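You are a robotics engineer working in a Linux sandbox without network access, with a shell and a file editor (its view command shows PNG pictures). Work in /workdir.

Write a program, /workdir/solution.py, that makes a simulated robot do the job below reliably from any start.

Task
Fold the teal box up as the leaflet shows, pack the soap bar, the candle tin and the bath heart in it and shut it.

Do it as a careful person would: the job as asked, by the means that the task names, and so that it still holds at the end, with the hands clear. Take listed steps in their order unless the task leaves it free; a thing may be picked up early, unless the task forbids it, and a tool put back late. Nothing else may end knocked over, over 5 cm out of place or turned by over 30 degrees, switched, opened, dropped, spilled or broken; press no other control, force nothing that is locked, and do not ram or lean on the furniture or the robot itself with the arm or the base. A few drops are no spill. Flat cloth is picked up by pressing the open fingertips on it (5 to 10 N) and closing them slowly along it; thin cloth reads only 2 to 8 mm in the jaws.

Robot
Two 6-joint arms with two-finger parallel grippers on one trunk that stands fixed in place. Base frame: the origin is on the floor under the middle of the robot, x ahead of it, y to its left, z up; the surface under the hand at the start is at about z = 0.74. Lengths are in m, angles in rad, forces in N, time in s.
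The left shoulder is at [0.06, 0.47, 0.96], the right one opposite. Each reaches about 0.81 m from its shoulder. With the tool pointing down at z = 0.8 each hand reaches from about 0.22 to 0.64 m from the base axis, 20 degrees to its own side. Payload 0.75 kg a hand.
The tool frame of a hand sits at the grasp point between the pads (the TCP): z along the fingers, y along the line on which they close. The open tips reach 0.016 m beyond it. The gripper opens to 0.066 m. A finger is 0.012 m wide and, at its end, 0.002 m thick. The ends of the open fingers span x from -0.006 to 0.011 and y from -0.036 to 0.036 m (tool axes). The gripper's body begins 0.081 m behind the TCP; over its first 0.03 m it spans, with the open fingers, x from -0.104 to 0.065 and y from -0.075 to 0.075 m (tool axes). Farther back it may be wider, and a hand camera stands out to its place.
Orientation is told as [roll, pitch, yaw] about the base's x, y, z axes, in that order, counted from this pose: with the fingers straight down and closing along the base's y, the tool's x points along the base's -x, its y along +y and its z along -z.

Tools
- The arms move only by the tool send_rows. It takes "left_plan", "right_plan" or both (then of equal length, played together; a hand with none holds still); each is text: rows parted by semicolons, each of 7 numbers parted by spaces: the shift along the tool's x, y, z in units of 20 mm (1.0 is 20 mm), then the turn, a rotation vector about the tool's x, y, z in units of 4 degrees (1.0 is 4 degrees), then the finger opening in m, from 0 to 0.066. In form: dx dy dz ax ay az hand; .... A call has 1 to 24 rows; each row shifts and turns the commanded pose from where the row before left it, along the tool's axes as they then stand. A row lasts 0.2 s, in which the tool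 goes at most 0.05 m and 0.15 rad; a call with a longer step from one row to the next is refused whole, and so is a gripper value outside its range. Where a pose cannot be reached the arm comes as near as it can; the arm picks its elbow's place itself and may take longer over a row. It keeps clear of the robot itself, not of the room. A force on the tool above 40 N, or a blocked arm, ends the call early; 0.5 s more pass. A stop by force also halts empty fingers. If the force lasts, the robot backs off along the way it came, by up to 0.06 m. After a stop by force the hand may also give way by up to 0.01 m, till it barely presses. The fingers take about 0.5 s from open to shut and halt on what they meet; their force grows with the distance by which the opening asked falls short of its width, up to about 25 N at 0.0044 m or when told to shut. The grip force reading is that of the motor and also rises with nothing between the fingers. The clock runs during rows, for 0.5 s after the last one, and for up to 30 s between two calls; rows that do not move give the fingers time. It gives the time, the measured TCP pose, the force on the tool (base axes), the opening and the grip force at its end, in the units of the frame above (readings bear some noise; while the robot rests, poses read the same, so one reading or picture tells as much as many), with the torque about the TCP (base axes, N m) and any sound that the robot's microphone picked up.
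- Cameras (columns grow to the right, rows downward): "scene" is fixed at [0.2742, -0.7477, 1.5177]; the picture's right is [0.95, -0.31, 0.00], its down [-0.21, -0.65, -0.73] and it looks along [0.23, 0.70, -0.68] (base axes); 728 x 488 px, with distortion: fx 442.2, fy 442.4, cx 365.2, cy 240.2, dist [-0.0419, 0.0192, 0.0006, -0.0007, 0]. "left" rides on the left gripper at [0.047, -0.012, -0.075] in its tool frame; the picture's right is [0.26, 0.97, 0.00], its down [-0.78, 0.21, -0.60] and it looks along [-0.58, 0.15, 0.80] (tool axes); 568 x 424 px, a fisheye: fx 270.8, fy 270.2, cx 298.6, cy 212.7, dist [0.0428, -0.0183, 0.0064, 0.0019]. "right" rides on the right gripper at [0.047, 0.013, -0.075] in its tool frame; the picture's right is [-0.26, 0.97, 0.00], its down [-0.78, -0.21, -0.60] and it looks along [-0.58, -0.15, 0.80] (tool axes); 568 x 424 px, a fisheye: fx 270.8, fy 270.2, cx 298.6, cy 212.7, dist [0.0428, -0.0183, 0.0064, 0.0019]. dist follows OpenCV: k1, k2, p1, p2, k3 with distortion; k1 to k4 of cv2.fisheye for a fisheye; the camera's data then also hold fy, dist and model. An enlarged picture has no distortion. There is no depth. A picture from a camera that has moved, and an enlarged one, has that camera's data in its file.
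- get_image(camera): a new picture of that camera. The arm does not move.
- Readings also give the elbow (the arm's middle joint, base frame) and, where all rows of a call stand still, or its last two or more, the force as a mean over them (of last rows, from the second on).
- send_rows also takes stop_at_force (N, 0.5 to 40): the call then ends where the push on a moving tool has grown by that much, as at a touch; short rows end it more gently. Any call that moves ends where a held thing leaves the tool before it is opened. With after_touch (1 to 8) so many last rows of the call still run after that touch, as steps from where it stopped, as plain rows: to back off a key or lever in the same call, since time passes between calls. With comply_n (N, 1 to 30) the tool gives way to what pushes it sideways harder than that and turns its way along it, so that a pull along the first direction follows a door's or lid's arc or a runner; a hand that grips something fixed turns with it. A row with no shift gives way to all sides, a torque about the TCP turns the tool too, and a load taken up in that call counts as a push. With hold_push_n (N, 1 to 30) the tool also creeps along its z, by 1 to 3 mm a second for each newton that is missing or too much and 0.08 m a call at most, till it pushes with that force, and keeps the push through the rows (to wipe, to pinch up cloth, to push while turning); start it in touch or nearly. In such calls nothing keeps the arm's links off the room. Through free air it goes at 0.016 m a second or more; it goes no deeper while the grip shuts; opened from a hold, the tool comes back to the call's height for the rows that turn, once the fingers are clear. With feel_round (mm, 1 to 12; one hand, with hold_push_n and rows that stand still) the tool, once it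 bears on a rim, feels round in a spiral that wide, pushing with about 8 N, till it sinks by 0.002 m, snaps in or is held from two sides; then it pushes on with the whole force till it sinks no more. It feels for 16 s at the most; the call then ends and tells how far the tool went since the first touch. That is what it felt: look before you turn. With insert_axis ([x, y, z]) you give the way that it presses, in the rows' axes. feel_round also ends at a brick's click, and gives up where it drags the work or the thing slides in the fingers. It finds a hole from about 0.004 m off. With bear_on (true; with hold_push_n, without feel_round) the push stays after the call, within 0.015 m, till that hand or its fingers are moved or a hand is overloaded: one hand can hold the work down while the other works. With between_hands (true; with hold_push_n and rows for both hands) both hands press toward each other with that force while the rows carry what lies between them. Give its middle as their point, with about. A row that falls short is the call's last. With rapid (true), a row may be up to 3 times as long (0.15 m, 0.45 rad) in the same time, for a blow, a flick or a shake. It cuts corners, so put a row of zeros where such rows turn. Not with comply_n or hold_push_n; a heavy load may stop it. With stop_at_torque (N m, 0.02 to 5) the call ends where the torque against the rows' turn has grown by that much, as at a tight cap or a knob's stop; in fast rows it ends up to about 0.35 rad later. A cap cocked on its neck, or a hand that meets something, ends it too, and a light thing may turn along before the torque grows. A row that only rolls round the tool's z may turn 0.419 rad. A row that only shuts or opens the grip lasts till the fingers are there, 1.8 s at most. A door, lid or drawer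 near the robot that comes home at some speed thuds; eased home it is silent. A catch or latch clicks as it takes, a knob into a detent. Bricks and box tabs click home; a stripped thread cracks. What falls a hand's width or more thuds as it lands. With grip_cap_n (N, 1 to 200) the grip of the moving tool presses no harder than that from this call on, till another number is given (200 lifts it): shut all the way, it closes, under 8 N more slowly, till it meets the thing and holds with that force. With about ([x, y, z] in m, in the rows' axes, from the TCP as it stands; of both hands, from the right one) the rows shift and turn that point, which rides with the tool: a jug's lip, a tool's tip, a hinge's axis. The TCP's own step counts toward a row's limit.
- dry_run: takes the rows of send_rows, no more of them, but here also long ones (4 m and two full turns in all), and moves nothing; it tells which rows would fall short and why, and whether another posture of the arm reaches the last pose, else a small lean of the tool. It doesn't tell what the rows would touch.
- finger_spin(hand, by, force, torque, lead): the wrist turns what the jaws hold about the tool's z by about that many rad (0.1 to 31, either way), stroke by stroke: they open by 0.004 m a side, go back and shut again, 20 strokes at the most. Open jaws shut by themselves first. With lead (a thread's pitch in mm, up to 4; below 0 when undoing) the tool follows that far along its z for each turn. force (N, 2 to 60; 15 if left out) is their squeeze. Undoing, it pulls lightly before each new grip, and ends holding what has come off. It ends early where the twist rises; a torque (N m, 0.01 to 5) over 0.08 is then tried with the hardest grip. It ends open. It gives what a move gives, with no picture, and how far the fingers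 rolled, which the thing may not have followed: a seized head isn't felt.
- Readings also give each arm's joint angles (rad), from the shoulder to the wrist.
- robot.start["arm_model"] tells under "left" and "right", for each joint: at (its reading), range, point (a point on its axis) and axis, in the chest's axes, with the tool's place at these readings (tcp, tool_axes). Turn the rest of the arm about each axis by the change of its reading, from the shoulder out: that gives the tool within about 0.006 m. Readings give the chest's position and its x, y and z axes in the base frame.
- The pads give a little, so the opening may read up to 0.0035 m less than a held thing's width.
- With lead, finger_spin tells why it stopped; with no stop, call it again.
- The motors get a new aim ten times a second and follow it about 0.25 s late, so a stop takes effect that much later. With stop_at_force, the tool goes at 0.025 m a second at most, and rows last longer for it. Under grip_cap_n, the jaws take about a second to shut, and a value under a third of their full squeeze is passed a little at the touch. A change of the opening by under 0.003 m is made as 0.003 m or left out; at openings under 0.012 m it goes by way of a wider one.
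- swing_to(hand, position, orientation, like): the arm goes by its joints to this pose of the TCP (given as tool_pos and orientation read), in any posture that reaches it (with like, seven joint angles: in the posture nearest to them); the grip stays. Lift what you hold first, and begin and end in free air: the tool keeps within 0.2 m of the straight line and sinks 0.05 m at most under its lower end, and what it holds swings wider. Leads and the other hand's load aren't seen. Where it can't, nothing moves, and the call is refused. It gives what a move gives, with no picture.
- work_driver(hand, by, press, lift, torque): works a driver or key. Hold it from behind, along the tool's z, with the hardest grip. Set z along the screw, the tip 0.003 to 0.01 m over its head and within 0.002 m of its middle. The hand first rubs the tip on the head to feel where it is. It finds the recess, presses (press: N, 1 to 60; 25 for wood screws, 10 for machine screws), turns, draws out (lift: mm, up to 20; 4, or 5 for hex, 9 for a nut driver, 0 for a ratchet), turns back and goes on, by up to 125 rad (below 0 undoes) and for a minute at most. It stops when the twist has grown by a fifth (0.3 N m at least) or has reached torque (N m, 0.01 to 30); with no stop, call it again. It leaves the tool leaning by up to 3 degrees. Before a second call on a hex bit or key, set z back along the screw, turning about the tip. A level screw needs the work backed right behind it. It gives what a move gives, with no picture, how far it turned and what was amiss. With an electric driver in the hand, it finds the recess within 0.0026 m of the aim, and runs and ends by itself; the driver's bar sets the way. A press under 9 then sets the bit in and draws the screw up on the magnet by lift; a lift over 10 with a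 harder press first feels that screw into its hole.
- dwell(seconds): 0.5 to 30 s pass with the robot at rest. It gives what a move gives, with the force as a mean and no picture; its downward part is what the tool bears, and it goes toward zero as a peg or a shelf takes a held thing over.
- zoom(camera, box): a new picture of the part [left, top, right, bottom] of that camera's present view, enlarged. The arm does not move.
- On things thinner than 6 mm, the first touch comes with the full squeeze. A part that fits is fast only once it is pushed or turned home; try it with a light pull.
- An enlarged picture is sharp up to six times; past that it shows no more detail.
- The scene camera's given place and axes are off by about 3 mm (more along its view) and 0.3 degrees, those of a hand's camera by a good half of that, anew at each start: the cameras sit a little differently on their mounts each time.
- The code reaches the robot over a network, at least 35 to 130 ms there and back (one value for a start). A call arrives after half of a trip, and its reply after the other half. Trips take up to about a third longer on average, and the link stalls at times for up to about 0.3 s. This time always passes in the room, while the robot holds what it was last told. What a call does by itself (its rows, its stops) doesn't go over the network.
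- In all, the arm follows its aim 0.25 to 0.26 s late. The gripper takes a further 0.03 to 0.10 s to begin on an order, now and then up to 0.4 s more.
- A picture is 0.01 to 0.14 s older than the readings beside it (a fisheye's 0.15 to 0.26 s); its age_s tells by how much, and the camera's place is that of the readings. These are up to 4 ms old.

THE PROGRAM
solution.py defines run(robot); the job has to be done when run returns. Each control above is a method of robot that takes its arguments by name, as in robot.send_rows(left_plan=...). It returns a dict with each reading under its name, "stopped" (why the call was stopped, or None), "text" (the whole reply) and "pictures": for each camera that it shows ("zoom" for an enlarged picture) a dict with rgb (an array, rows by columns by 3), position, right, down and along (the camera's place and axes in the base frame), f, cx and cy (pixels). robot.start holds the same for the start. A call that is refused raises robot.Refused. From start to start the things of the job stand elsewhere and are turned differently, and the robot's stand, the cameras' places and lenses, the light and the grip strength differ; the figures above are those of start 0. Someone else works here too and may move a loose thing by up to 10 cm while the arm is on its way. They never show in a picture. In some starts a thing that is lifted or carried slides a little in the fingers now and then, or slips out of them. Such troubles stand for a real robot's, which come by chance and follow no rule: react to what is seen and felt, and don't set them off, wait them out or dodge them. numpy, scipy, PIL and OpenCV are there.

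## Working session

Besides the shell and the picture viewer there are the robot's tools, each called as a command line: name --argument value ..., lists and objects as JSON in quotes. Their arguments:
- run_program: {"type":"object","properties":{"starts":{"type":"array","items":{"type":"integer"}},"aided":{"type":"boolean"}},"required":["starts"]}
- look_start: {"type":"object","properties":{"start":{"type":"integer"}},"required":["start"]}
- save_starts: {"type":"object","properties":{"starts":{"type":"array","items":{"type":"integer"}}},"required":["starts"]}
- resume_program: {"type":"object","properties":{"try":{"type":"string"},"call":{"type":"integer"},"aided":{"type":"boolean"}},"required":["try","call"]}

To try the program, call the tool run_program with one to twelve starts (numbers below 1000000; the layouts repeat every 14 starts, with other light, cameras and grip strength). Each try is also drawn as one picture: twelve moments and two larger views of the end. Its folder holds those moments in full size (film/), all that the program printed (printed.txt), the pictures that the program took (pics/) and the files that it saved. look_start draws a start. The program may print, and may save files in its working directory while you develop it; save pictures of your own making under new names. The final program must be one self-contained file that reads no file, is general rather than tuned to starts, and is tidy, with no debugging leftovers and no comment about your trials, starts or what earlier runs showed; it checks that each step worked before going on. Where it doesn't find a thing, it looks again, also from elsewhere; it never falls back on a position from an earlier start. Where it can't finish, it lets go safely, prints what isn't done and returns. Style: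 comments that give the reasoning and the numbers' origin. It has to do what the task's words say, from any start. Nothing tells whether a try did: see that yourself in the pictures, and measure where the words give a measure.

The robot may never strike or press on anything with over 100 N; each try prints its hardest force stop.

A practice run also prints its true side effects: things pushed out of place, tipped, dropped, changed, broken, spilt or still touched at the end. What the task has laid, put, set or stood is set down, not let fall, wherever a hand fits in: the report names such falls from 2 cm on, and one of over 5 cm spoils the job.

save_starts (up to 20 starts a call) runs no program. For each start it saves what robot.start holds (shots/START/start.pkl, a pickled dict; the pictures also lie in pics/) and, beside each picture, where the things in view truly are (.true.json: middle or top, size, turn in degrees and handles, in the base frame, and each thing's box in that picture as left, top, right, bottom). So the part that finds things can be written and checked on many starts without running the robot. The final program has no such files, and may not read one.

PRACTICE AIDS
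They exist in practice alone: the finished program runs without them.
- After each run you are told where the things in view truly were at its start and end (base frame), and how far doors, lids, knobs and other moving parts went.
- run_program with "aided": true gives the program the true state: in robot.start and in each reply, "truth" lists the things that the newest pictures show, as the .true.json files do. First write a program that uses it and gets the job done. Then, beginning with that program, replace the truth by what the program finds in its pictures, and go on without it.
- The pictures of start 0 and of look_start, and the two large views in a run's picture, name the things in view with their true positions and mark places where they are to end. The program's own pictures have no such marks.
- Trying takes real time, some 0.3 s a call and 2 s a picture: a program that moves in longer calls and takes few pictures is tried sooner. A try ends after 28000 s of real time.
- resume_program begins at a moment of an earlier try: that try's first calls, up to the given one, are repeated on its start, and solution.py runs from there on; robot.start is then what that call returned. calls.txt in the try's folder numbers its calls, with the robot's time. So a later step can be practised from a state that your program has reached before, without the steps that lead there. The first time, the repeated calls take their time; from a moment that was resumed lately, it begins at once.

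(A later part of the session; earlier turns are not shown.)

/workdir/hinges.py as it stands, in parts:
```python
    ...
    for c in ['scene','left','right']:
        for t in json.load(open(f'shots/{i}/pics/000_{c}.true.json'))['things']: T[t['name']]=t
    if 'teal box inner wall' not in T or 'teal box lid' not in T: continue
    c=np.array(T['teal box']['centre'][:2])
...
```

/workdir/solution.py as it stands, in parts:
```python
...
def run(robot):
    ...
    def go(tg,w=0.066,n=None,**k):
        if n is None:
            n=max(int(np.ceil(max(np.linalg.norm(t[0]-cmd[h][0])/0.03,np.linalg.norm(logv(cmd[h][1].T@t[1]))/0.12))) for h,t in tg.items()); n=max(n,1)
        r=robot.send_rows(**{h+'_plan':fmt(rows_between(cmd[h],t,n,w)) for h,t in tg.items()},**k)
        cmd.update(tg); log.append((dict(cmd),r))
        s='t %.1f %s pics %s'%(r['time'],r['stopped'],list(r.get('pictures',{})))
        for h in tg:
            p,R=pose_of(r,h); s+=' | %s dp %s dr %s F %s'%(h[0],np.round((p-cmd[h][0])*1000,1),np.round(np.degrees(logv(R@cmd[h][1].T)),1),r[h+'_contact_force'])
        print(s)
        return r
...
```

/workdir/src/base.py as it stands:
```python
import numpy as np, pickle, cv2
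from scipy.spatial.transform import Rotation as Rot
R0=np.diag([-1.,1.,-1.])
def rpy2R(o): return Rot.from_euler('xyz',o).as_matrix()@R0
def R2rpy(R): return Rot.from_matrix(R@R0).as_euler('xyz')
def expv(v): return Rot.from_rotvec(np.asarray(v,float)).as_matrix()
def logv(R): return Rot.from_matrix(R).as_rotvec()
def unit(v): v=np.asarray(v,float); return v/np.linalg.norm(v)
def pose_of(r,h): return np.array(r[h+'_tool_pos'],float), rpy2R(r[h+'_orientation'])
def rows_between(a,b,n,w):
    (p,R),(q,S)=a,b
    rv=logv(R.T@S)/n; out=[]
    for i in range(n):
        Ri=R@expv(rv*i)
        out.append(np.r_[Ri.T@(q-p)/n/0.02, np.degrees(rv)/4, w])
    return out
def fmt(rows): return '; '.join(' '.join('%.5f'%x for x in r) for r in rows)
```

View /workdir/pics/m0.png

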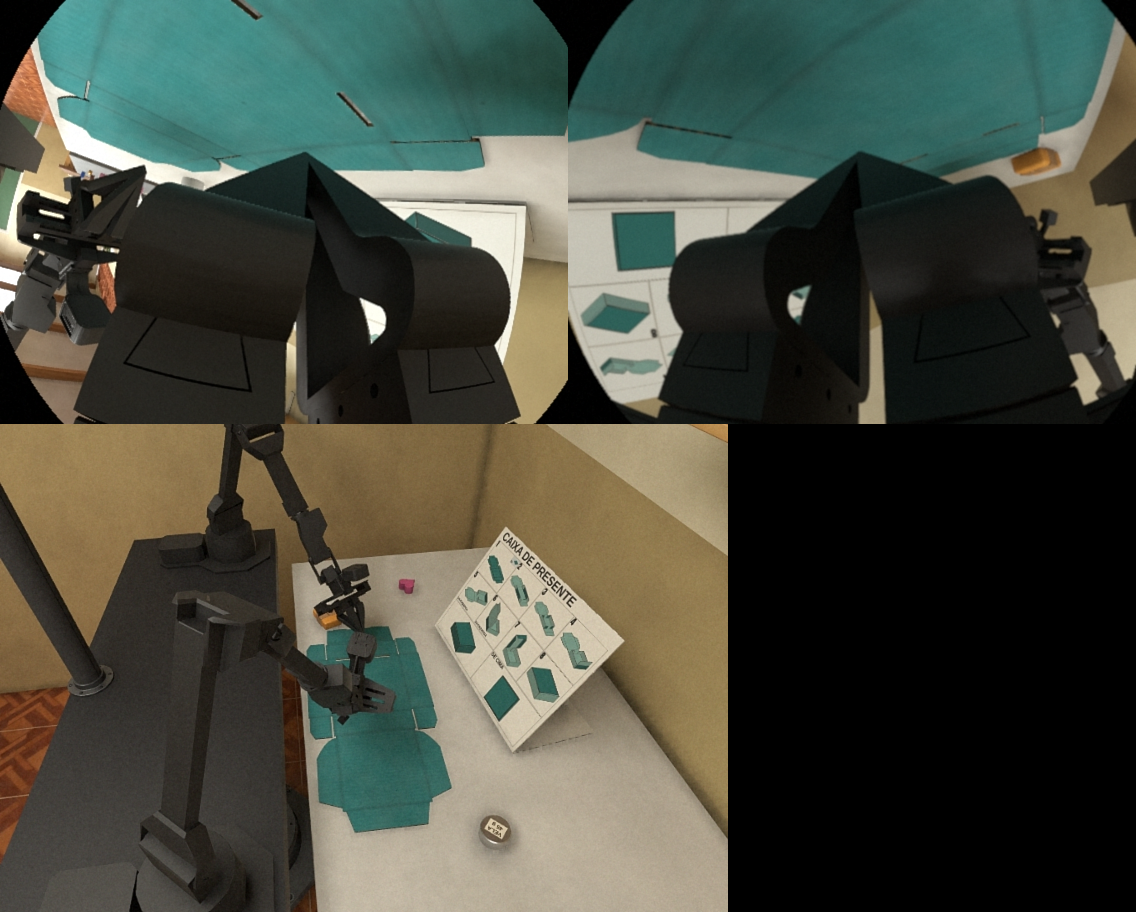

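View /workdir/runs/004_start4/film.png

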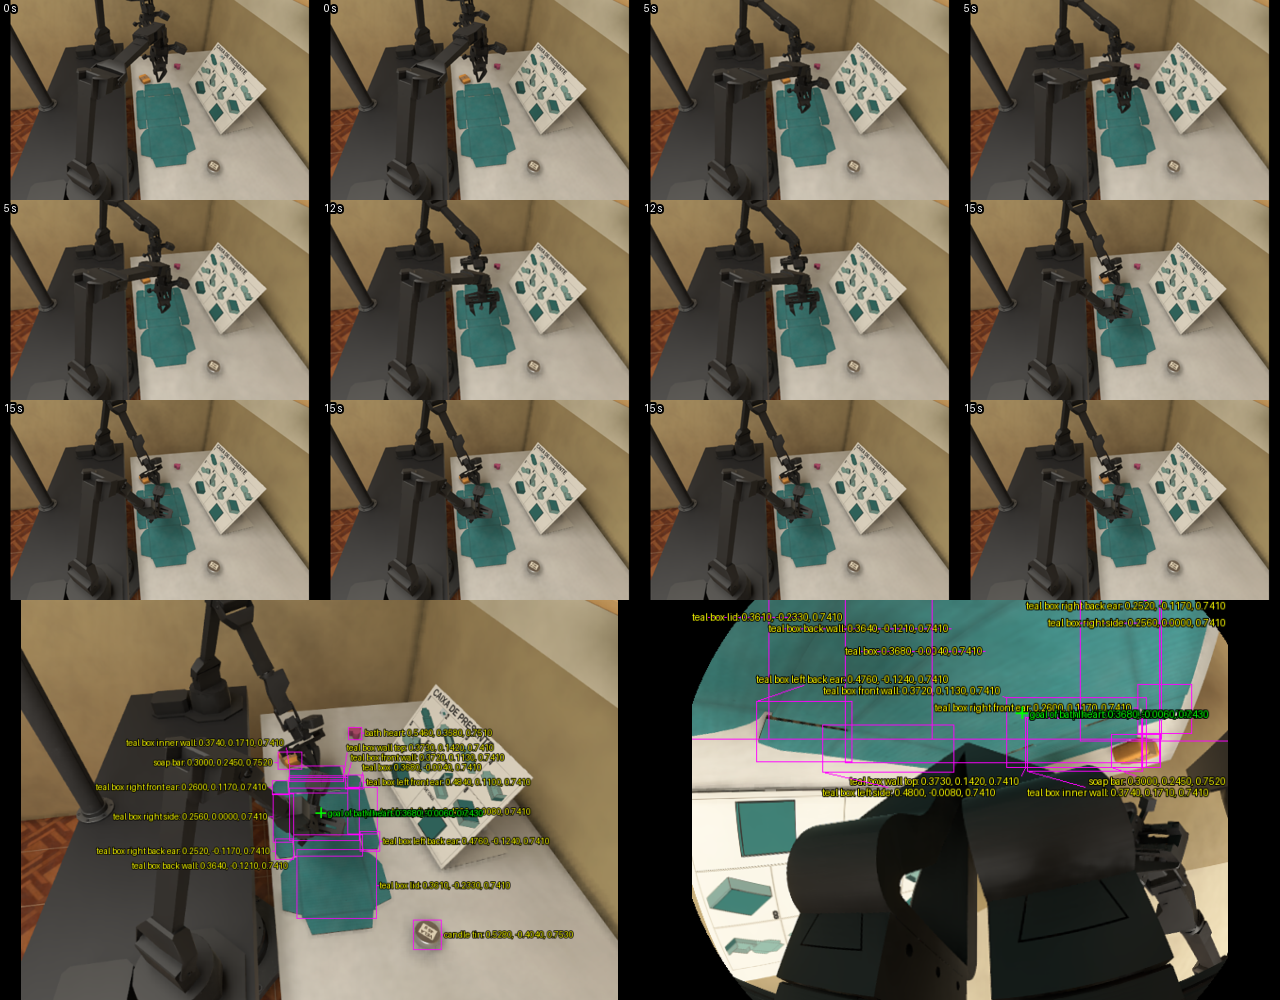

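```bash
cd /workdir; cat > src/kin.py <<'EOF'
class Kin:
    """Kinematics of one arm from robot.start['arm_model'] (the dummy third joint is left out)."""
    USED=[0,1,3,4,5,6]
    def __init__(s,start,h):
        m=start['arm_model'][h]; A=np.array(start['chest axes']).T; c=np.array(start['chest position'])
        s.q0=np.array(m['at'])[s.USED]; s.range=np.array(m['range'])[s.USED]
        s.pt=np.array(m['point'])[s.USED]@A.T+c
        ax=np.array(m['axis'])[s.USED]@A.T; s.ax=ax/np.linalg.norm(ax,axis=1)[:,None]
        s.p0=A@np.array(m['tcp'])+c
        U,_,V=np.linalg.svd(A@np.array(m['tool_axes']).T); s.R0=U@V
        s.K=[np.array([[0,-a[2],a[1]],[a[2],0,-a[0]],[-a[1],a[0],0]]) for a in s.ax]
        s.K2=[k@k for k in s.K]
    def chain(s,q):
        R=np.eye(3); t=np.zeros(3); P=[]; A=[]
        for i in range(6):
            P.append(R@s.pt[i]+t); A.append(R@s.ax[i])
            d=q[i]-s.q0[i]; E=np.eye(3)+np.sin(d)*s.K[i]+(1-np.cos(d))*s.K2[i]
            t=t+R@(s.pt[i]-E@s.pt[i]); R=R@E
        return R@s.p0+t,R@s.R0,np.array(P),np.array(A)
    def fk(s,q): return s.chain(q)[:2]
    def jac(s,q):
        p,R,P,A=s.chain(q)
        return p,R,np.vstack([np.cross(A,p-P).T,A.T])
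    def ik(s,pose,q,it=30):
        q=np.array(q,float)
        for _ in range(it):
            p,R,J=s.jac(q); e=np.r_[pose[0]-p,0.2*logv(pose[1]@R.T)]; J[3:]*=0.2
            if np.linalg.norm(e)<2e-5: break
            d=np.linalg.solve(J.T@J+1e-5*np.eye(6),J.T@e)
            q=np.clip(q+d*min(1,0.4/np.abs(d).max()),s.range[:,0],s.range[:,1])
        return q,np.linalg.norm(e)
def joints_of(r,h): return np.array(r[h+'_joint angles'])[Kin.USED]
EOF
cat > src/vis.py <<'EOF'
def cam_of(pic): return np.array(pic['position'],float), np.array([pic['right'],pic['down'],pic['along']],float).T
def to_pixels(pic,X):
    """Points in the camera's axes -> pixels."""
    z=X[:,2]; d=pic.get('dist'); model=pic.get('model')
    if model=='fisheye':
        r=np.hypot(X[:,0],X[:,1])+1e-12; t=np.arctan2(r,z); t2=np.minimum(t,1.6)**2
        k=t*(1+t2*(d[0]+t2*(d[1]+t2*(d[2]+t2*d[3]))))/r; x,y=X[:,0]*k,X[:,1]*k
    else:
        z=np.maximum(z,1e-3); x,y=X[:,0]/z,X[:,1]/z
        if model=='radial':
            r2=np.minimum(x*x+y*y,2.); k=1+r2*(d[0]+r2*(d[1]+r2*d[4]))
            x,y=x*k+2*d[2]*x*y+d[3]*(r2+2*x*x),y*k+d[2]*(r2+2*y*y)+2*d[3]*x*y
    return np.c_[x*pic['f']+pic['cx'],y*pic.get('fy',pic['f'])+pic['cy']]
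def project(pic,P,cam=None):
    c,R=cam or cam_of(pic)
    return to_pixels(pic,(np.atleast_2d(P)-c)@R)
def to_rays(pic,px):
    px=np.atleast_2d(np.asarray(px,float))
    K=np.array([[pic['f'],0,pic['cx']],[0,pic.get('fy',pic['f']),pic['cy']],[0,0,1]])
    if pic.get('model')=='fisheye':
        m=(px-K[:2,2])/np.diag(K)[:2]; r=np.linalg.norm(m,axis=1)+1e-12; t=r.copy(); d=pic['dist']
        for _ in range(8): t=r/(1+t**2*(d[0]+t**2*(d[1]+t**2*(d[2]+t**2*d[3]))))
        return np.c_[m*(np.sin(t)/r)[:,None],np.cos(t)]
    m=cv2.undistortPoints(px[:,None],K,np.array(pic.get('dist',np.zeros(5)),float))[:,0]
    X=np.c_[m,np.ones(len(m))]
    return X/np.linalg.norm(X,axis=1)[:,None]
def on_plane(pic,px,z,cam=None):
    c,R=cam or cam_of(pic); d=to_rays(pic,px)@R.T
    return c+d*((z-c[2])/d[:,2])[:,None]

TABLE=0.74; HALF=0.0015
def _mirror(p): return [(-u,v) for u,v in p[::-1]]
def _sym(p): return p+_mirror(p)
PANELS={'floor':(None,None,None,_sym([(86.5,-91.5),(86.5,91.5)]))}
def _add(name,parent,at,out,poly): PANELS[name]=(parent,np.r_[at,0]/1000,np.cross(np.r_[out,0],[0,0,1.]),poly)
_add('front','floor',(0,-91.5),(0,-1),_sym([(87.5,-142.6),(87.5,-91.5)]))
_add('top','front',(0,-142.6),(0,-1),_sym([(83.5,-149.3),(83.5,-142.6)]))
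_add('inner','top',(0,-149.3),(0,-1),_sym([(29.5,-197.3),(32,-200.3),(62,-200.3),(64.8,-197.3),(80.2,-197.3),(83.3,-149.3)]))
_add('back','floor',(0,91.5),(0,1),_sym([(86.3,91.5),(86.3,142.6)]))
_add('lid','back',(0,142.6),(0,1),_sym([(81.9,142.6),(81.9,315.6)]))
_add('flap','lid',(0,315.6),(0,1),_sym([(76.5,315.6),(64.8,357.6)]))
for _s,_n in ((1,'R'),(-1,'L')):
    _m=(lambda p:p) if _s>0 else _mirror
    _add('side'+_n,'floor',(86.5*_s,0),(_s,0),_m([(86.5,-88.3),(136.8,-88.3),(136.8,88.3),(86.5,88.3)]))
    _add('fear'+_n,'side'+_n,(112*_s,-88.3),(0,-1),_m([(89.7,-146.8),(124.9,-146.8),(134.8,-127.3),(134.8,-88.3),(89.7,-88.3)]))
    _add('bear'+_n,'side'+_n,(112*_s,88.3),(0,1),_m([(89.7,88.3),(134.8,88.3),(134.8,126),(124.9,146),(89.7,146)]))
    _add('wing'+_n,'lid',(81.9*_s,229),(_s,0),_m([(81.9,148.3),(90.3,150.6),(98.8,156.3),(107.3,165.7),(115.8,179),(124.2,195.4),(124.2,291.2),(81.9,308)]))
POLY={n:np.c_[np.array(p[3],float)/1000,np.zeros(len(p[3]))] for n,p in PANELS.items()}
def box_frames(x,y,yaw,ang,z=TABLE+HALF):
    F={'floor':(np.array([x,y,z]),expv([0,0,yaw]))}
    for n,(par,at,ax,_) in PANELS.items():
        if par:
            t,R=F[par]; E=expv(ax*ang.get(n,0.)); F[n]=(t+R@(at-E@at),R@E)
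    return F
def outline_samples(step=0.005):
    S=[]
    for n,P in POLY.items():
        for a,b in zip(P,np.roll(P,-1,0)):
            L=np.linalg.norm(b-a)
            if L<0.008: continue
            k=max(1,int(L/step)); t=(b-a)/L
            for f in (np.arange(k)+0.5)/k: S.append((n,a+(b-a)*f,np.array([t[1],-t[0],0])))
    return np.array([s[0] for s in S]),np.array([s[1] for s in S]),np.array([s[2] for s in S])
def sample(img,px):
    sh=px.shape[:-1]; p=px.reshape(-1,1,2).astype(np.float32)
    n=len(p); w=int(np.ceil(n/1000)); q=np.zeros((w*1000,1,2),np.float32); q[:n]=p
    o=cv2.remap(img,q.reshape(w,1000,2),None,cv2.INTER_LINEAR,borderValue=np.nan)
    return o.reshape((w*1000,)+img.shape[2:])[:n].reshape(sh+img.shape[2:])
def colour_maps(pic):
    f=cv2.GaussianBlur(pic['rgb'].astype(np.float32),(0,0),0.7)
    diff=0.5*(f[...,1]+f[...,2])-f[...,0]; lum=f.mean(-1)
    return diff,lum
EOF
cat > flatfit.py <<'EOF'
exec(open('src/base.py').read()); exec(open('src/kin.py').read()); exec(open('src/vis.py').read())
import json, itertools
from scipy.optimize import least_squares
SN,SP,SO=outline_samples()
def inside_flat(P):
    m=np.zeros(len(P),bool)
    for n,Q in POLY.items():
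        c=(Q[:,:2]*1000).astype(np.float32)
        m|=np.array([cv2.pointPolygonTest(c,(float(p[0]*1000),float(p[1]*1000)),False)>=0 for p in P])
    return m
keep=~inside_flat(SP+SO*0.006); FP=SP[keep]+[0,0,HALF]; FO=SO[keep]
def box_truth(T):
    T={t['name']:t for t in T}
    return T
def fit_cam(pic,box,coarse=True,dbg=None):
    t,Rb=box; P=FP@Rb.T+t; O=FO@Rb.T
    c0,C0=cam_of(pic); diff,lum=colour_maps(pic)
    teal=(diff/(lum+15)>0.25).astype(np.float32); light=((lum>70)&(teal<0.5)).astype(np.float32)
    cam=lambda x:(c0+x[3:],expv(x[:3])@C0)
    x=np.zeros(6)
    if coarse:
        tb=cv2.GaussianBlur(teal-light,(0,0),4); best=-1e9
        A=np.vstack([P[::2]-O[::2]*0.008,P[::2]+O[::2]*0.008]); sg=np.repeat([1,-1],len(A)//2)
        for r in itertools.product(np.radians(np.arange(-6,6.1,1.5)),repeat=3):
            v=np.nansum(sample(tb,project(pic,A,cam(np.r_[r,0,0,0])))*sg)
            if v>best: best=v; x=np.r_[r,0,0,0]
    for rng in (16,10,6,4,3):
        a=project(pic,P,cam(x)); T=np.cross([0,0,1.],O)
        tt=project(pic,P+T*0.001,cam(x))-a; nn=np.c_[tt[:,1],-tt[:,0]]; nn/=np.linalg.norm(nn,axis=1)[:,None]
        nn*=np.sign(((project(pic,P+O*0.001,cam(x))-a)*nn).sum(1))[:,None]
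        ss=np.arange(-rng-3,rng+3.1,0.5); px=a[:,None]+nn[:,None]*ss[None,:,None]
        D=sample(diff,px); ok=np.isfinite(D).all(1); D=np.nan_to_num(D)
        g=D[:,:-8]-D[:,8:]; k=np.clip(g.argmax(1),2,g.shape[1]-3); i=np.arange(len(D))
        hi=D[i,k-2]; lo=D[i,k+10]
        w=np.array([D[j,k[j]-2:k[j]+11] for j in i]); fr=np.clip((w-lo[:,None])/np.maximum(hi-lo,1)[:,None],0,1)
        s=ss[k-2]+0.5*(fr.sum(1)-0.5)
        e=a+nn*s[:,None]
        L=np.nanmax(np.nan_to_num(sample(lum,e[:,None]+nn[:,None]*np.arange(2,10)[None,:,None])),1)
        ok&=(hi-lo>18)&(L>80)&(lo<0.4*hi)
        if ok.sum()<10: return None
        f=lambda x:np.r_[((project(pic,P[ok],cam(x))-e[ok])*nn[ok]).sum(1),x[:3]/0.1,x[3:]/0.02]
        r=least_squares(f,x,loss='cauchy',f_scale=max(0.5,rng/6)); x=r.x
    res=f(x)[:-6]; J=r.jac; cov=np.linalg.inv(J.T@J)
    if dbg:
        im=cv2.resize(pic['rgb'],None,fx=2,fy=2)[...,::-1].copy()
        for p,o in zip(project(pic,P,cam(x)),ok): cv2.circle(im,tuple(np.clip(p*2+0.5,-9,9999).round().astype(int).tolist()),2 if o else 1,(0,0,255) if o else (255,0,0),-1)
        cv2.imwrite(dbg,im)
    return dict(x=x,cam=cam(x),n=int((np.abs(res)<1).sum()),N=int(ok.sum()),med=float(np.median(np.abs(res))),cov=cov,res=res,idx=np.where(ok)[0])
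def true_box(things):
    T={t['name']:t for t in things}; c=np.array(T['teal box']['centre'][:2])
    nm={'teal box lid':(0,229.1),'teal box inner wall':(0,-174.7),'teal box':(0,0),'teal box back wall':(0,117.1),'teal box front wall':(0,-117.1),'teal box wall top':(0,-146),'teal box right side':(112.1,0),'teal box left side':(-112.1,0),'teal box right lid wing':(101.9,232.7),'teal box left lid wing':(-101.9,232.7),'teal box right front ear':(112.1,-117.5),'teal box left front ear':(-112.1,-117.5),'teal box right back ear':(112.1,116.7),'teal box left back ear':(-112.1,116.7)}
    A=np.array([nm[n] for n in nm if n in T])/1000; B=np.array([T[n]['centre'][:2] for n in nm if n in T])
    a=(A-A.mean(0))@[1,1j]; b=(B-B.mean(0))@[1,1j]; yaw=np.angle((b*a.conj()).sum())
    R=expv([0,0,yaw]); return np.r_[B.mean(0)-R[:2,:2]@A.mean(0),TABLE+HALF],R
if __name__=='__main__':
    np.set_printoptions(precision=2,suppress=True,linewidth=200)
    for i in range(14):
        s=pickle.load(open(f'shots/{i}/start.pkl','rb'))
        box=true_box(sum([json.load(open(f'shots/{i}/pics/000_{c}.true.json'))['things'] for c in ('scene','left','right')],[]))
        for h in ('scene','left','right'):
            pic=s['pictures'][h]; r=fit_cam(pic,box,dbg=f'pics/f{i}{h}.png' if i<1 else None)
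            if r is None: print(i,h,None); continue
            o=''
            if h!='scene':
                p,R=pose_of(s,h); c0,C0=cam_of(pic); pt=r['cam'][0]+expv(r['x'][:3])@(p-c0); o=(pt-p)*1000
            print(i,h,r['n'],r['N'],round(r['med'],2),np.degrees(r['x'][:3]),r['x'][3:]*1000,'tcp',o)
EOF
time python3 flatfit.py
```

```text
0 scene 313 319 0.1 [ 0.    0.27 -0.31] [-1.56  5.72 -2.67] tcp 
0 left 213 213 0.06 [ 0.81 -1.74 -5.49] [-1.83  2.33 -3.05] tcp [ 1.53 -1.16 -1.45]
0 right 242 243 0.07 [ 2.1  -2.44 -0.05] [-5.62  7.9   0.7 ] tcp [-2.42 10.62  2.28]
1 scene 311 314 0.09 [ 0.14 -0.17 -0.01] [-2.39  5.51 -1.75] tcp 
1 left 64 65 0.09 [ 3.22  0.64 -3.15] [ 1.13 -2.32  2.93] tcp [ 0.98 -0.55  3.14]
1 right 196 197 0.08 [-0.78 -3.59  4.27] [-3.8   8.21 -5.5 ] tcp [ 1.9  10.89 -2.2 ]
2 scene 307 312 0.07 [ 0.08 -0.25  0.05] [ 0.6   3.1  -2.43] tcp 
2 left 218 221 0.09 [ 1.68 -1.72 -3.01] [-2.44  3.2  -0.35] tcp [0.5  2.91 1.46]
2 right 258 258 0.07 [ 1.46  0.45 -2.1 ] [-0.06  0.28  1.19] tcp [-1.2   0.52  0.45]
3 scene 291 297 0.07 [ 0.23 -0.03 -0.14] [ 0.97  5.46 -3.76] tcp 
3 left 106 106 0.1 [-1.96  2.16  0.59] [3.4  1.57 3.55] tcp [ 0.38 -0.61  1.47]
3 right 185 185 0.07 [0.43 0.75 4.55] [ 0.27 -4.72  0.42] tcp [ 0.22 -0.45 -0.28]
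4 scene 312 321 0.1 [0.01 0.13 0.02] [-0.5   4.93 -5.01] tcp 
4 left 193 195 0.1 [-1.43  3.26  4.09] [4.36 1.09 0.88] tcp [-1.02  2.26 -1.93]
4 right 221 223 0.09 [-0.22  0.07  1.27] [-0.17 -1.55 -0.18] tcp [ 0.06 -0.81 -0.18]
5 scene 129 133 0.06 [-0.45  0.02  0.07] [-0.28  0.8   1.  ] tcp 
5 left 101 101 0.04 [ 4.27 -0.74  0.64] [ 3.5  -2.06 -0.54] tcp [4.3  4.07 1.25]
5 right 148 149 0.06 [ 0.55  0.07 -0.47] [ 3.73 -0.38 -7.71] tcp [ 3.52 -0.04 -7.91]
6 scene 158 161 0.06 [-0.51 -0.19 -0.33] [-1.28  6.17 -7.85] tcp 
6 left 121 124 0.07 [ 0.66  1.22 -1.66] [2.26 2.61 1.63] tcp [0.97 2.19 0.81]
6 right 170 170 0.07 [ 0.22  0.19 -3.32] [2.77 2.63 1.06] tcp [1.6  0.27 0.85]
7 scene 305 309 0.12 [-0.03  0.38 -0.2 ] [ 4.37  5.12 -3.21] tcp 
7 left 142 145 0.09 [-0.05 -0.74 -1.96] [ 0.13 -2.6   0.46] tcp [ 1.51 -4.26  1.05]
7 right 224 224 0.08 [ 1.87  2.39 -2.28] [ 2.79 -1.47  1.81] tcp [-1.03 -0.71 -0.51]
8 scene 316 319 0.07 [-0.01 -0.17 -0.46] [ 2.33 -1.05 -0.12] tcp 
8 left 165 165 0.08 [ 2.02 -2.24 -1.37] [-1.09 -5.97 -2.24] tcp [ 2.17 -4.47  0.1 ]
8 right 256 258 0.07 [ 0.16  0.55 -1.33] [ 1.2  -0.45  1.78] tcp [ 0.11 -1.32  1.29]
9 scene 242 244 0.1 [ 0.05  0.11 -0.12] [ 1.47  2.87 -6.45] tcp 
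9 left 207 211 0.08 [ 1.07 -1.35  1.81] [ 0.84 -2.53 -3.71] tcp [ 2.15  0.35 -2.34]
9 right 259 259 0.08 [-1.62 -0.04  0.66] [-0.32  0.46 -2.59] tcp [-0.09 -1.16 -2.12]
10 scene 261 263 0.07 [ 0.11  0.06 -0.14] [-0.03 -2.13  1.46] tcp 
10 left 193 194 0.07 [ 1.53 -0.99  1.43] [ 2.06 -3.68 -1.15] tcp [ 3.   -0.49  0.04]
10 right 228 231 0.08 [-1.   -0.35  2.05] [ 0.03 -4.71  3.09] tcp [ 1.03 -4.35  3.64]
11 scene 271 275 0.07 [-0.16 -0.03 -0.01] [ 1.03  4.27 -0.1 ] tcp 
11 left 231 231 0.09 [ 1.97  1.33 -0.31] [ 6.06  1.98 -1.48] tcp [ 4.36  4.37 -2.04]
11 right 142 142 0.06 [ 1.73  2.96 -3.16] [ 3.52 -0.77  1.87] tcp [-1.31 -0.85 -0.84]
12 scene 302 308 0.08 [ 0.01 -0.1  -0.13] [-0.6  -0.41 -4.6 ] tcp 
12 left 154 155 0.07 [ 1.15 -5.39  0.85] [ -6.63 -18.4   -2.2 ] tcp [  0.09 -16.19   2.71]
12 right 235 235 0.1 [1.37 0.21 2.73] [ 1.81 -3.32 -2.85] tcp [ 2.13  0.74 -3.32]
13 scene 161 177 0.07 [ 0.17  0.17 -0.1 ] [-3.63 -2.32 -1.38] tcp 
13 left 108 110 0.08 [ 3.51 -0.49 -1.3 ] [ 3.54 -1.87 -0.18] tcp [4.5  1.71 1.07]
13 right 159 160 0.08 [ 1.11 -0.78  4.17] [-3.1   0.61 -3.96] tcp [-1.16  5.54 -3.56]
real	0m5.258s
user	0m4.690s
sys	0m0.337s
```

```bash
cd /workdir; cat src/base.py src/kin.py > solution.py; cat >> solution.py <<'EOF'
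def run(robot):
    log=[]
    cmd={h:pose_of(robot.start,h) for h in ('left','right')}
    kin={h:Kin(robot.start,h) for h in cmd}; q={h:kin[h].q0 for h in cmd}
    def go(tg,w=0.066,n=None,**k):
        if n is None:
            n=max(int(np.ceil(max(np.linalg.norm(t[0]-cmd[h][0])/0.03,np.linalg.norm(logv(cmd[h][1].T@t[1]))/0.12))) for h,t in tg.items()); n=max(n,1)
        r=robot.send_rows(**{h+'_plan':fmt(rows_between(cmd[h],t,n,w)) for h,t in tg.items()},**k)
        cmd.update(tg); log.append(('move',dict(cmd),dict(r)))
        return r
    def P(x,y,z,r=0,p=0,yw=0): return np.array([x,y,z]),expv([0,0,np.radians(yw)])@expv([0,np.radians(p),0])@R0@expv([0,0,np.radians(r)])
    rng=np.random.default_rng(1)
    log.append(('start',None,dict(robot.start)))
    for i in range(22):
        tg={}
        for h,s in (('left',1),('right',-1)):
            while True:
                t=P(rng.uniform(0.27,0.43),s*rng.uniform(0.12,0.22)-0.02,rng.uniform(0.82,0.92),rng.uniform(-70,70),rng.uniform(-35,5),-s*rng.uniform(10,90))
                qq,e=kin[h].ik(t,q[h])
                if e<1e-3 and np.linalg.norm(logv(cmd[h][1].T@t[1]))<2.0 and abs(qq[5])<2: break
            tg[h]=t; q[h]=qq
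        r=go(tg); robot.dwell(seconds=0.5)
        for h in tg: log.append(('pic',h,dict(robot.get_image(camera=h))))
        if i%4==0:
            for k in range(4):
                go({h:(cmd[h][0]+rng.normal(size=3)*0.005,cmd[h][1]) for h in tg})
    pickle.dump(log,open('log.pkl','wb'))
EOF
```

```text
(no output)
```

run_program --starts '[4,7]' --aided true

```text
start 4: the program ran to its end; ended at 108 s after 112 calls; force stops 0; side effects: none; picture: runs/005_start4/film.png
truly, at the start (base frame, m): teal box middle [0.368, -0.004, 0.741], turned 178.0 degrees; soap bar middle [0.3, 0.245, 0.752], turned 112.0 degrees; teal box inside top [0.368, -0.006, 0.743], turned 178.0 degrees; candle tin middle [0.528, -0.404, 0.753], turned 135.0 degrees; bath heart middle [0.546, 0.358, 0.751], turned 119.0 degrees; teal box back wall middle [0.364, -0.121, 0.741], turned to -0.0 degrees (shut 90.0, open 0.0); teal box right back ear middle [0.252, -0.117, 0.741], turned to 0.0 degrees (shut 90.0, open 0.0); teal box right side middle [0.256, 0.0, 0.741], turned to 0.0 degrees (shut 90.0, open 0.0); teal box left back ear middle [0.476, -0.124, 0.741], turned to 0.0 degrees (shut 90.0, open 0.0); teal box lid middle [0.361, -0.233, 0.741], turned to 0.0 degrees (shut 90.0, open 0.0); teal box left side middle [0.48, -0.008, 0.741], turned to 0.0 degrees (shut 90.0, open 0.0); teal box right lid wing middle [0.259, -0.233, 0.741], turned to 0.0 degrees (shut 90.0, open 0.0); teal box inner wall middle [0.374, 0.171, 0.741], turned to 0.0 degrees (shut 90.0, open 0.0); teal box wall top middle [0.373, 0.142, 0.741], turned to -0.0 degrees (shut 90.0, open 0.0); teal box right front ear middle [0.26, 0.117, 0.741], turned to -0.0 degrees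 (shut 90.0, open 0.0); teal box front wall middle [0.372, 0.113, 0.741], turned to -0.0 degrees (shut 90.0, open 0.0)
truly, at the end (base frame, m): teal box middle [0.368, -0.004, 0.741], turned 178.0 degrees; soap bar middle [0.3, 0.245, 0.752], turned 112.0 degrees; teal box inside top [0.368, -0.006, 0.743], turned 178.0 degrees; candle tin middle [0.528, -0.404, 0.753], turned 135.0 degrees; bath heart middle [0.546, 0.358, 0.751], turned 119.0 degrees; teal box right front ear middle [0.26, 0.117, 0.741], turned to -0.0 degrees (shut 90.0, open 0.0); teal box front wall middle [0.372, 0.113, 0.741], turned to -0.0 degrees (shut 90.0, open 0.0); teal box wall top middle [0.373, 0.142, 0.741], turned to -0.0 degrees (shut 90.0, open 0.0); teal box lid middle [0.361, -0.233, 0.741], turned to 0.0 degrees (shut 90.0, open 0.0); teal box right lid wing middle [0.259, -0.233, 0.741], turned to 0.0 degrees (shut 90.0, open 0.0); teal box inner wall middle [0.374, 0.171, 0.741], turned to 0.0 degrees (shut 90.0, open 0.0); teal box right side middle [0.256, 0.0, 0.741], turned to 0.0 degrees (shut 90.0, open 0.0); teal box back wall middle [0.364, -0.121, 0.741], turned to -0.0 degrees (shut 90.0, open 0.0); teal box right back ear middle [0.252, -0.117, 0.741], turned to 0.0 degrees (shut 90.0, open 0.0); teal box lid flap middle [0.357, -0.34, 0.741], turned to 0.0 degrees (shut 90.0, open 0.0); teal box left lid wing middle [0.462, -0.24, 0.741], turned to 0.0 degrees (shut 90.0, open 0.0)
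truly, parts that move: teal box back wall turns from 90 (shut) to 0 (open) degrees: -0 at the start, -0 to -0 on the way, -0 at the end; teal box right back ear turns from 90 (shut) to 0 (open) degrees: 0 at the start, 0 to 0 on the way, 0 at the end; teal box right side turns from 90 (shut) to 0 (open) degrees: 0 at the start, 0 to 0 on the way, 0 at the end; teal box left back ear turns from 90 (shut) to 0 (open) degrees: 0 at the start, 0 to 0 on the way, 0 at the end; teal box lid turns from 90 (shut) to 0 (open) degrees: 0 at the start, 0 to 0 on the way, 0 at the end; teal box left side turns from 90 (shut) to 0 (open) degrees: 0 at the start, 0 to 0 on the way, 0 at the end; teal box right lid wing turns from 90 (shut) to 0 (open) degrees: 0 at the start, 0 to 0 on the way, 0 at the end; teal box inner wall turns from 90 (shut) to 0 (open) degrees: 0 at the start, 0 to 0 on the way, 0 at the end

start 7: the program ran to its end; ended at 109 s after 112 calls; force stops 0; side effects: none; picture: runs/005_start7/film.png
truly, at the start (base frame, m): teal box middle [0.377, 0.031, 0.741], turned 171.0 degrees; soap bar middle [0.629, 0.256, 0.752], turned -62.0 degrees; teal box inside top [0.377, 0.03, 0.743], turned 171.0 degrees; candle tin middle [0.544, -0.276, 0.753], turned -43.0 degrees; bath heart middle [0.403, 0.335, 0.751], turned -8.0 degrees; teal box back wall middle [0.36, -0.085, 0.741], turned to -0.0 degrees (shut 90.0, open 0.0); teal box right back ear middle [0.249, -0.067, 0.741], turned to 0.0 degrees (shut 90.0, open 0.0); teal box lid middle [0.343, -0.195, 0.741], turned to 0.0 degrees (shut 90.0, open 0.0); teal box right lid wing middle [0.241, -0.183, 0.741], turned to 0.0 degrees (shut 90.0, open 0.0); teal box left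 back ear middle [0.47, -0.101, 0.741], turned to 0.0 degrees (shut 90.0, open 0.0); teal box inner wall middle [0.404, 0.204, 0.741], turned to 0.0 degrees (shut 90.0, open 0.0); teal box left lid wing middle [0.443, -0.214, 0.741], turned to 0.0 degrees (shut 90.0, open 0.0); teal box wall top middle [0.4, 0.176, 0.741], turned to -0.0 degrees (shut 90.0, open 0.0); teal box right side middle [0.267, 0.048, 0.741], turned to 0.0 degrees (shut 90.0, open 0.0); teal box right front ear middle [0.285, 0.165, 0.741], turned to -0.0 degrees (shut 90.0, open 0.0); teal box front wall middle [0.395, 0.147, 0.741], turned to -0.0 degrees (shut 90.0, open 0.0)
truly, at the end (base frame, m): teal box middle [0.377, 0.031, 0.741], turned 171.0 degrees; soap bar middle [0.629, 0.256, 0.752], turned -62.0 degrees; teal box inside top [0.377, 0.03, 0.743], turned 171.0 degrees; candle tin middle [0.544, -0.276, 0.753], turned -43.0 degrees; bath heart middle [0.403, 0.335, 0.751], turned -8.0 degrees; teal box right front ear middle [0.285, 0.165, 0.741], turned to -0.0 degrees (shut 90.0, open 0.0); teal box right side middle [0.267, 0.048, 0.741], turned to 0.0 degrees (shut 90.0, open 0.0); teal box lid middle [0.343, -0.195, 0.741], turned to 0.0 degrees (shut 90.0, open 0.0); teal box right lid wing middle [0.241, -0.183, 0.741], turned to 0.0 degrees (shut 90.0, open 0.0); teal box front wall middle [0.395, 0.147, 0.741], turned to -0.0 degrees (shut 90.0, open 0.0); teal box lid flap middle [0.326, -0.301, 0.741], turned to 0.0 degrees (shut 90.0, open 0.0); teal box wall top middle [0.4, 0.176, 0.741], turned to -0.0 degrees (shut 90.0, open 0.0); teal box inner wall middle [0.404, 0.204, 0.741], turned to 0.0 degrees (shut 90.0, open 0.0); teal box left lid wing middle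 [0.443, -0.214, 0.741], turned to 0.0 degrees (shut 90.0, open 0.0); teal box back wall middle [0.36, -0.085, 0.741], turned to -0.0 degrees (shut 90.0, open 0.0); teal box right back ear middle [0.249, -0.067, 0.741], turned to 0.0 degrees (shut 90.0, open 0.0)
truly, parts that move: teal box back wall turns from 90 (shut) to 0 (open) degrees: -0 at the start, -0 to -0 on the way, -0 at the end; teal box right back ear turns from 90 (shut) to 0 (open) degrees: 0 at the start, 0 to 0 on the way, 0 at the end; teal box lid turns from 90 (shut) to 0 (open) degrees: 0 at the start, 0 to 0 on the way, 0 at the end; teal box right lid wing turns from 90 (shut) to 0 (open) degrees: 0 at the start, 0 to 0 on the way, 0 at the end; teal box left back ear turns from 90 (shut) to 0 (open) degrees: 0 at the start, 0 to 0 on the way, 0 at the end; teal box inner wall turns from 90 (shut) to 0 (open) degrees: 0 at the start, 0 to 0 on the way, 0 at the end; teal box left lid wing turns from 90 (shut) to 0 (open) degrees: 0 at the start, 0 to 0 on the way, 0 at the end; teal box wall top turns from 90 (shut) to 0 (open) degrees: -0 at the start, -0 to -0 on the way, -0 at the end
```

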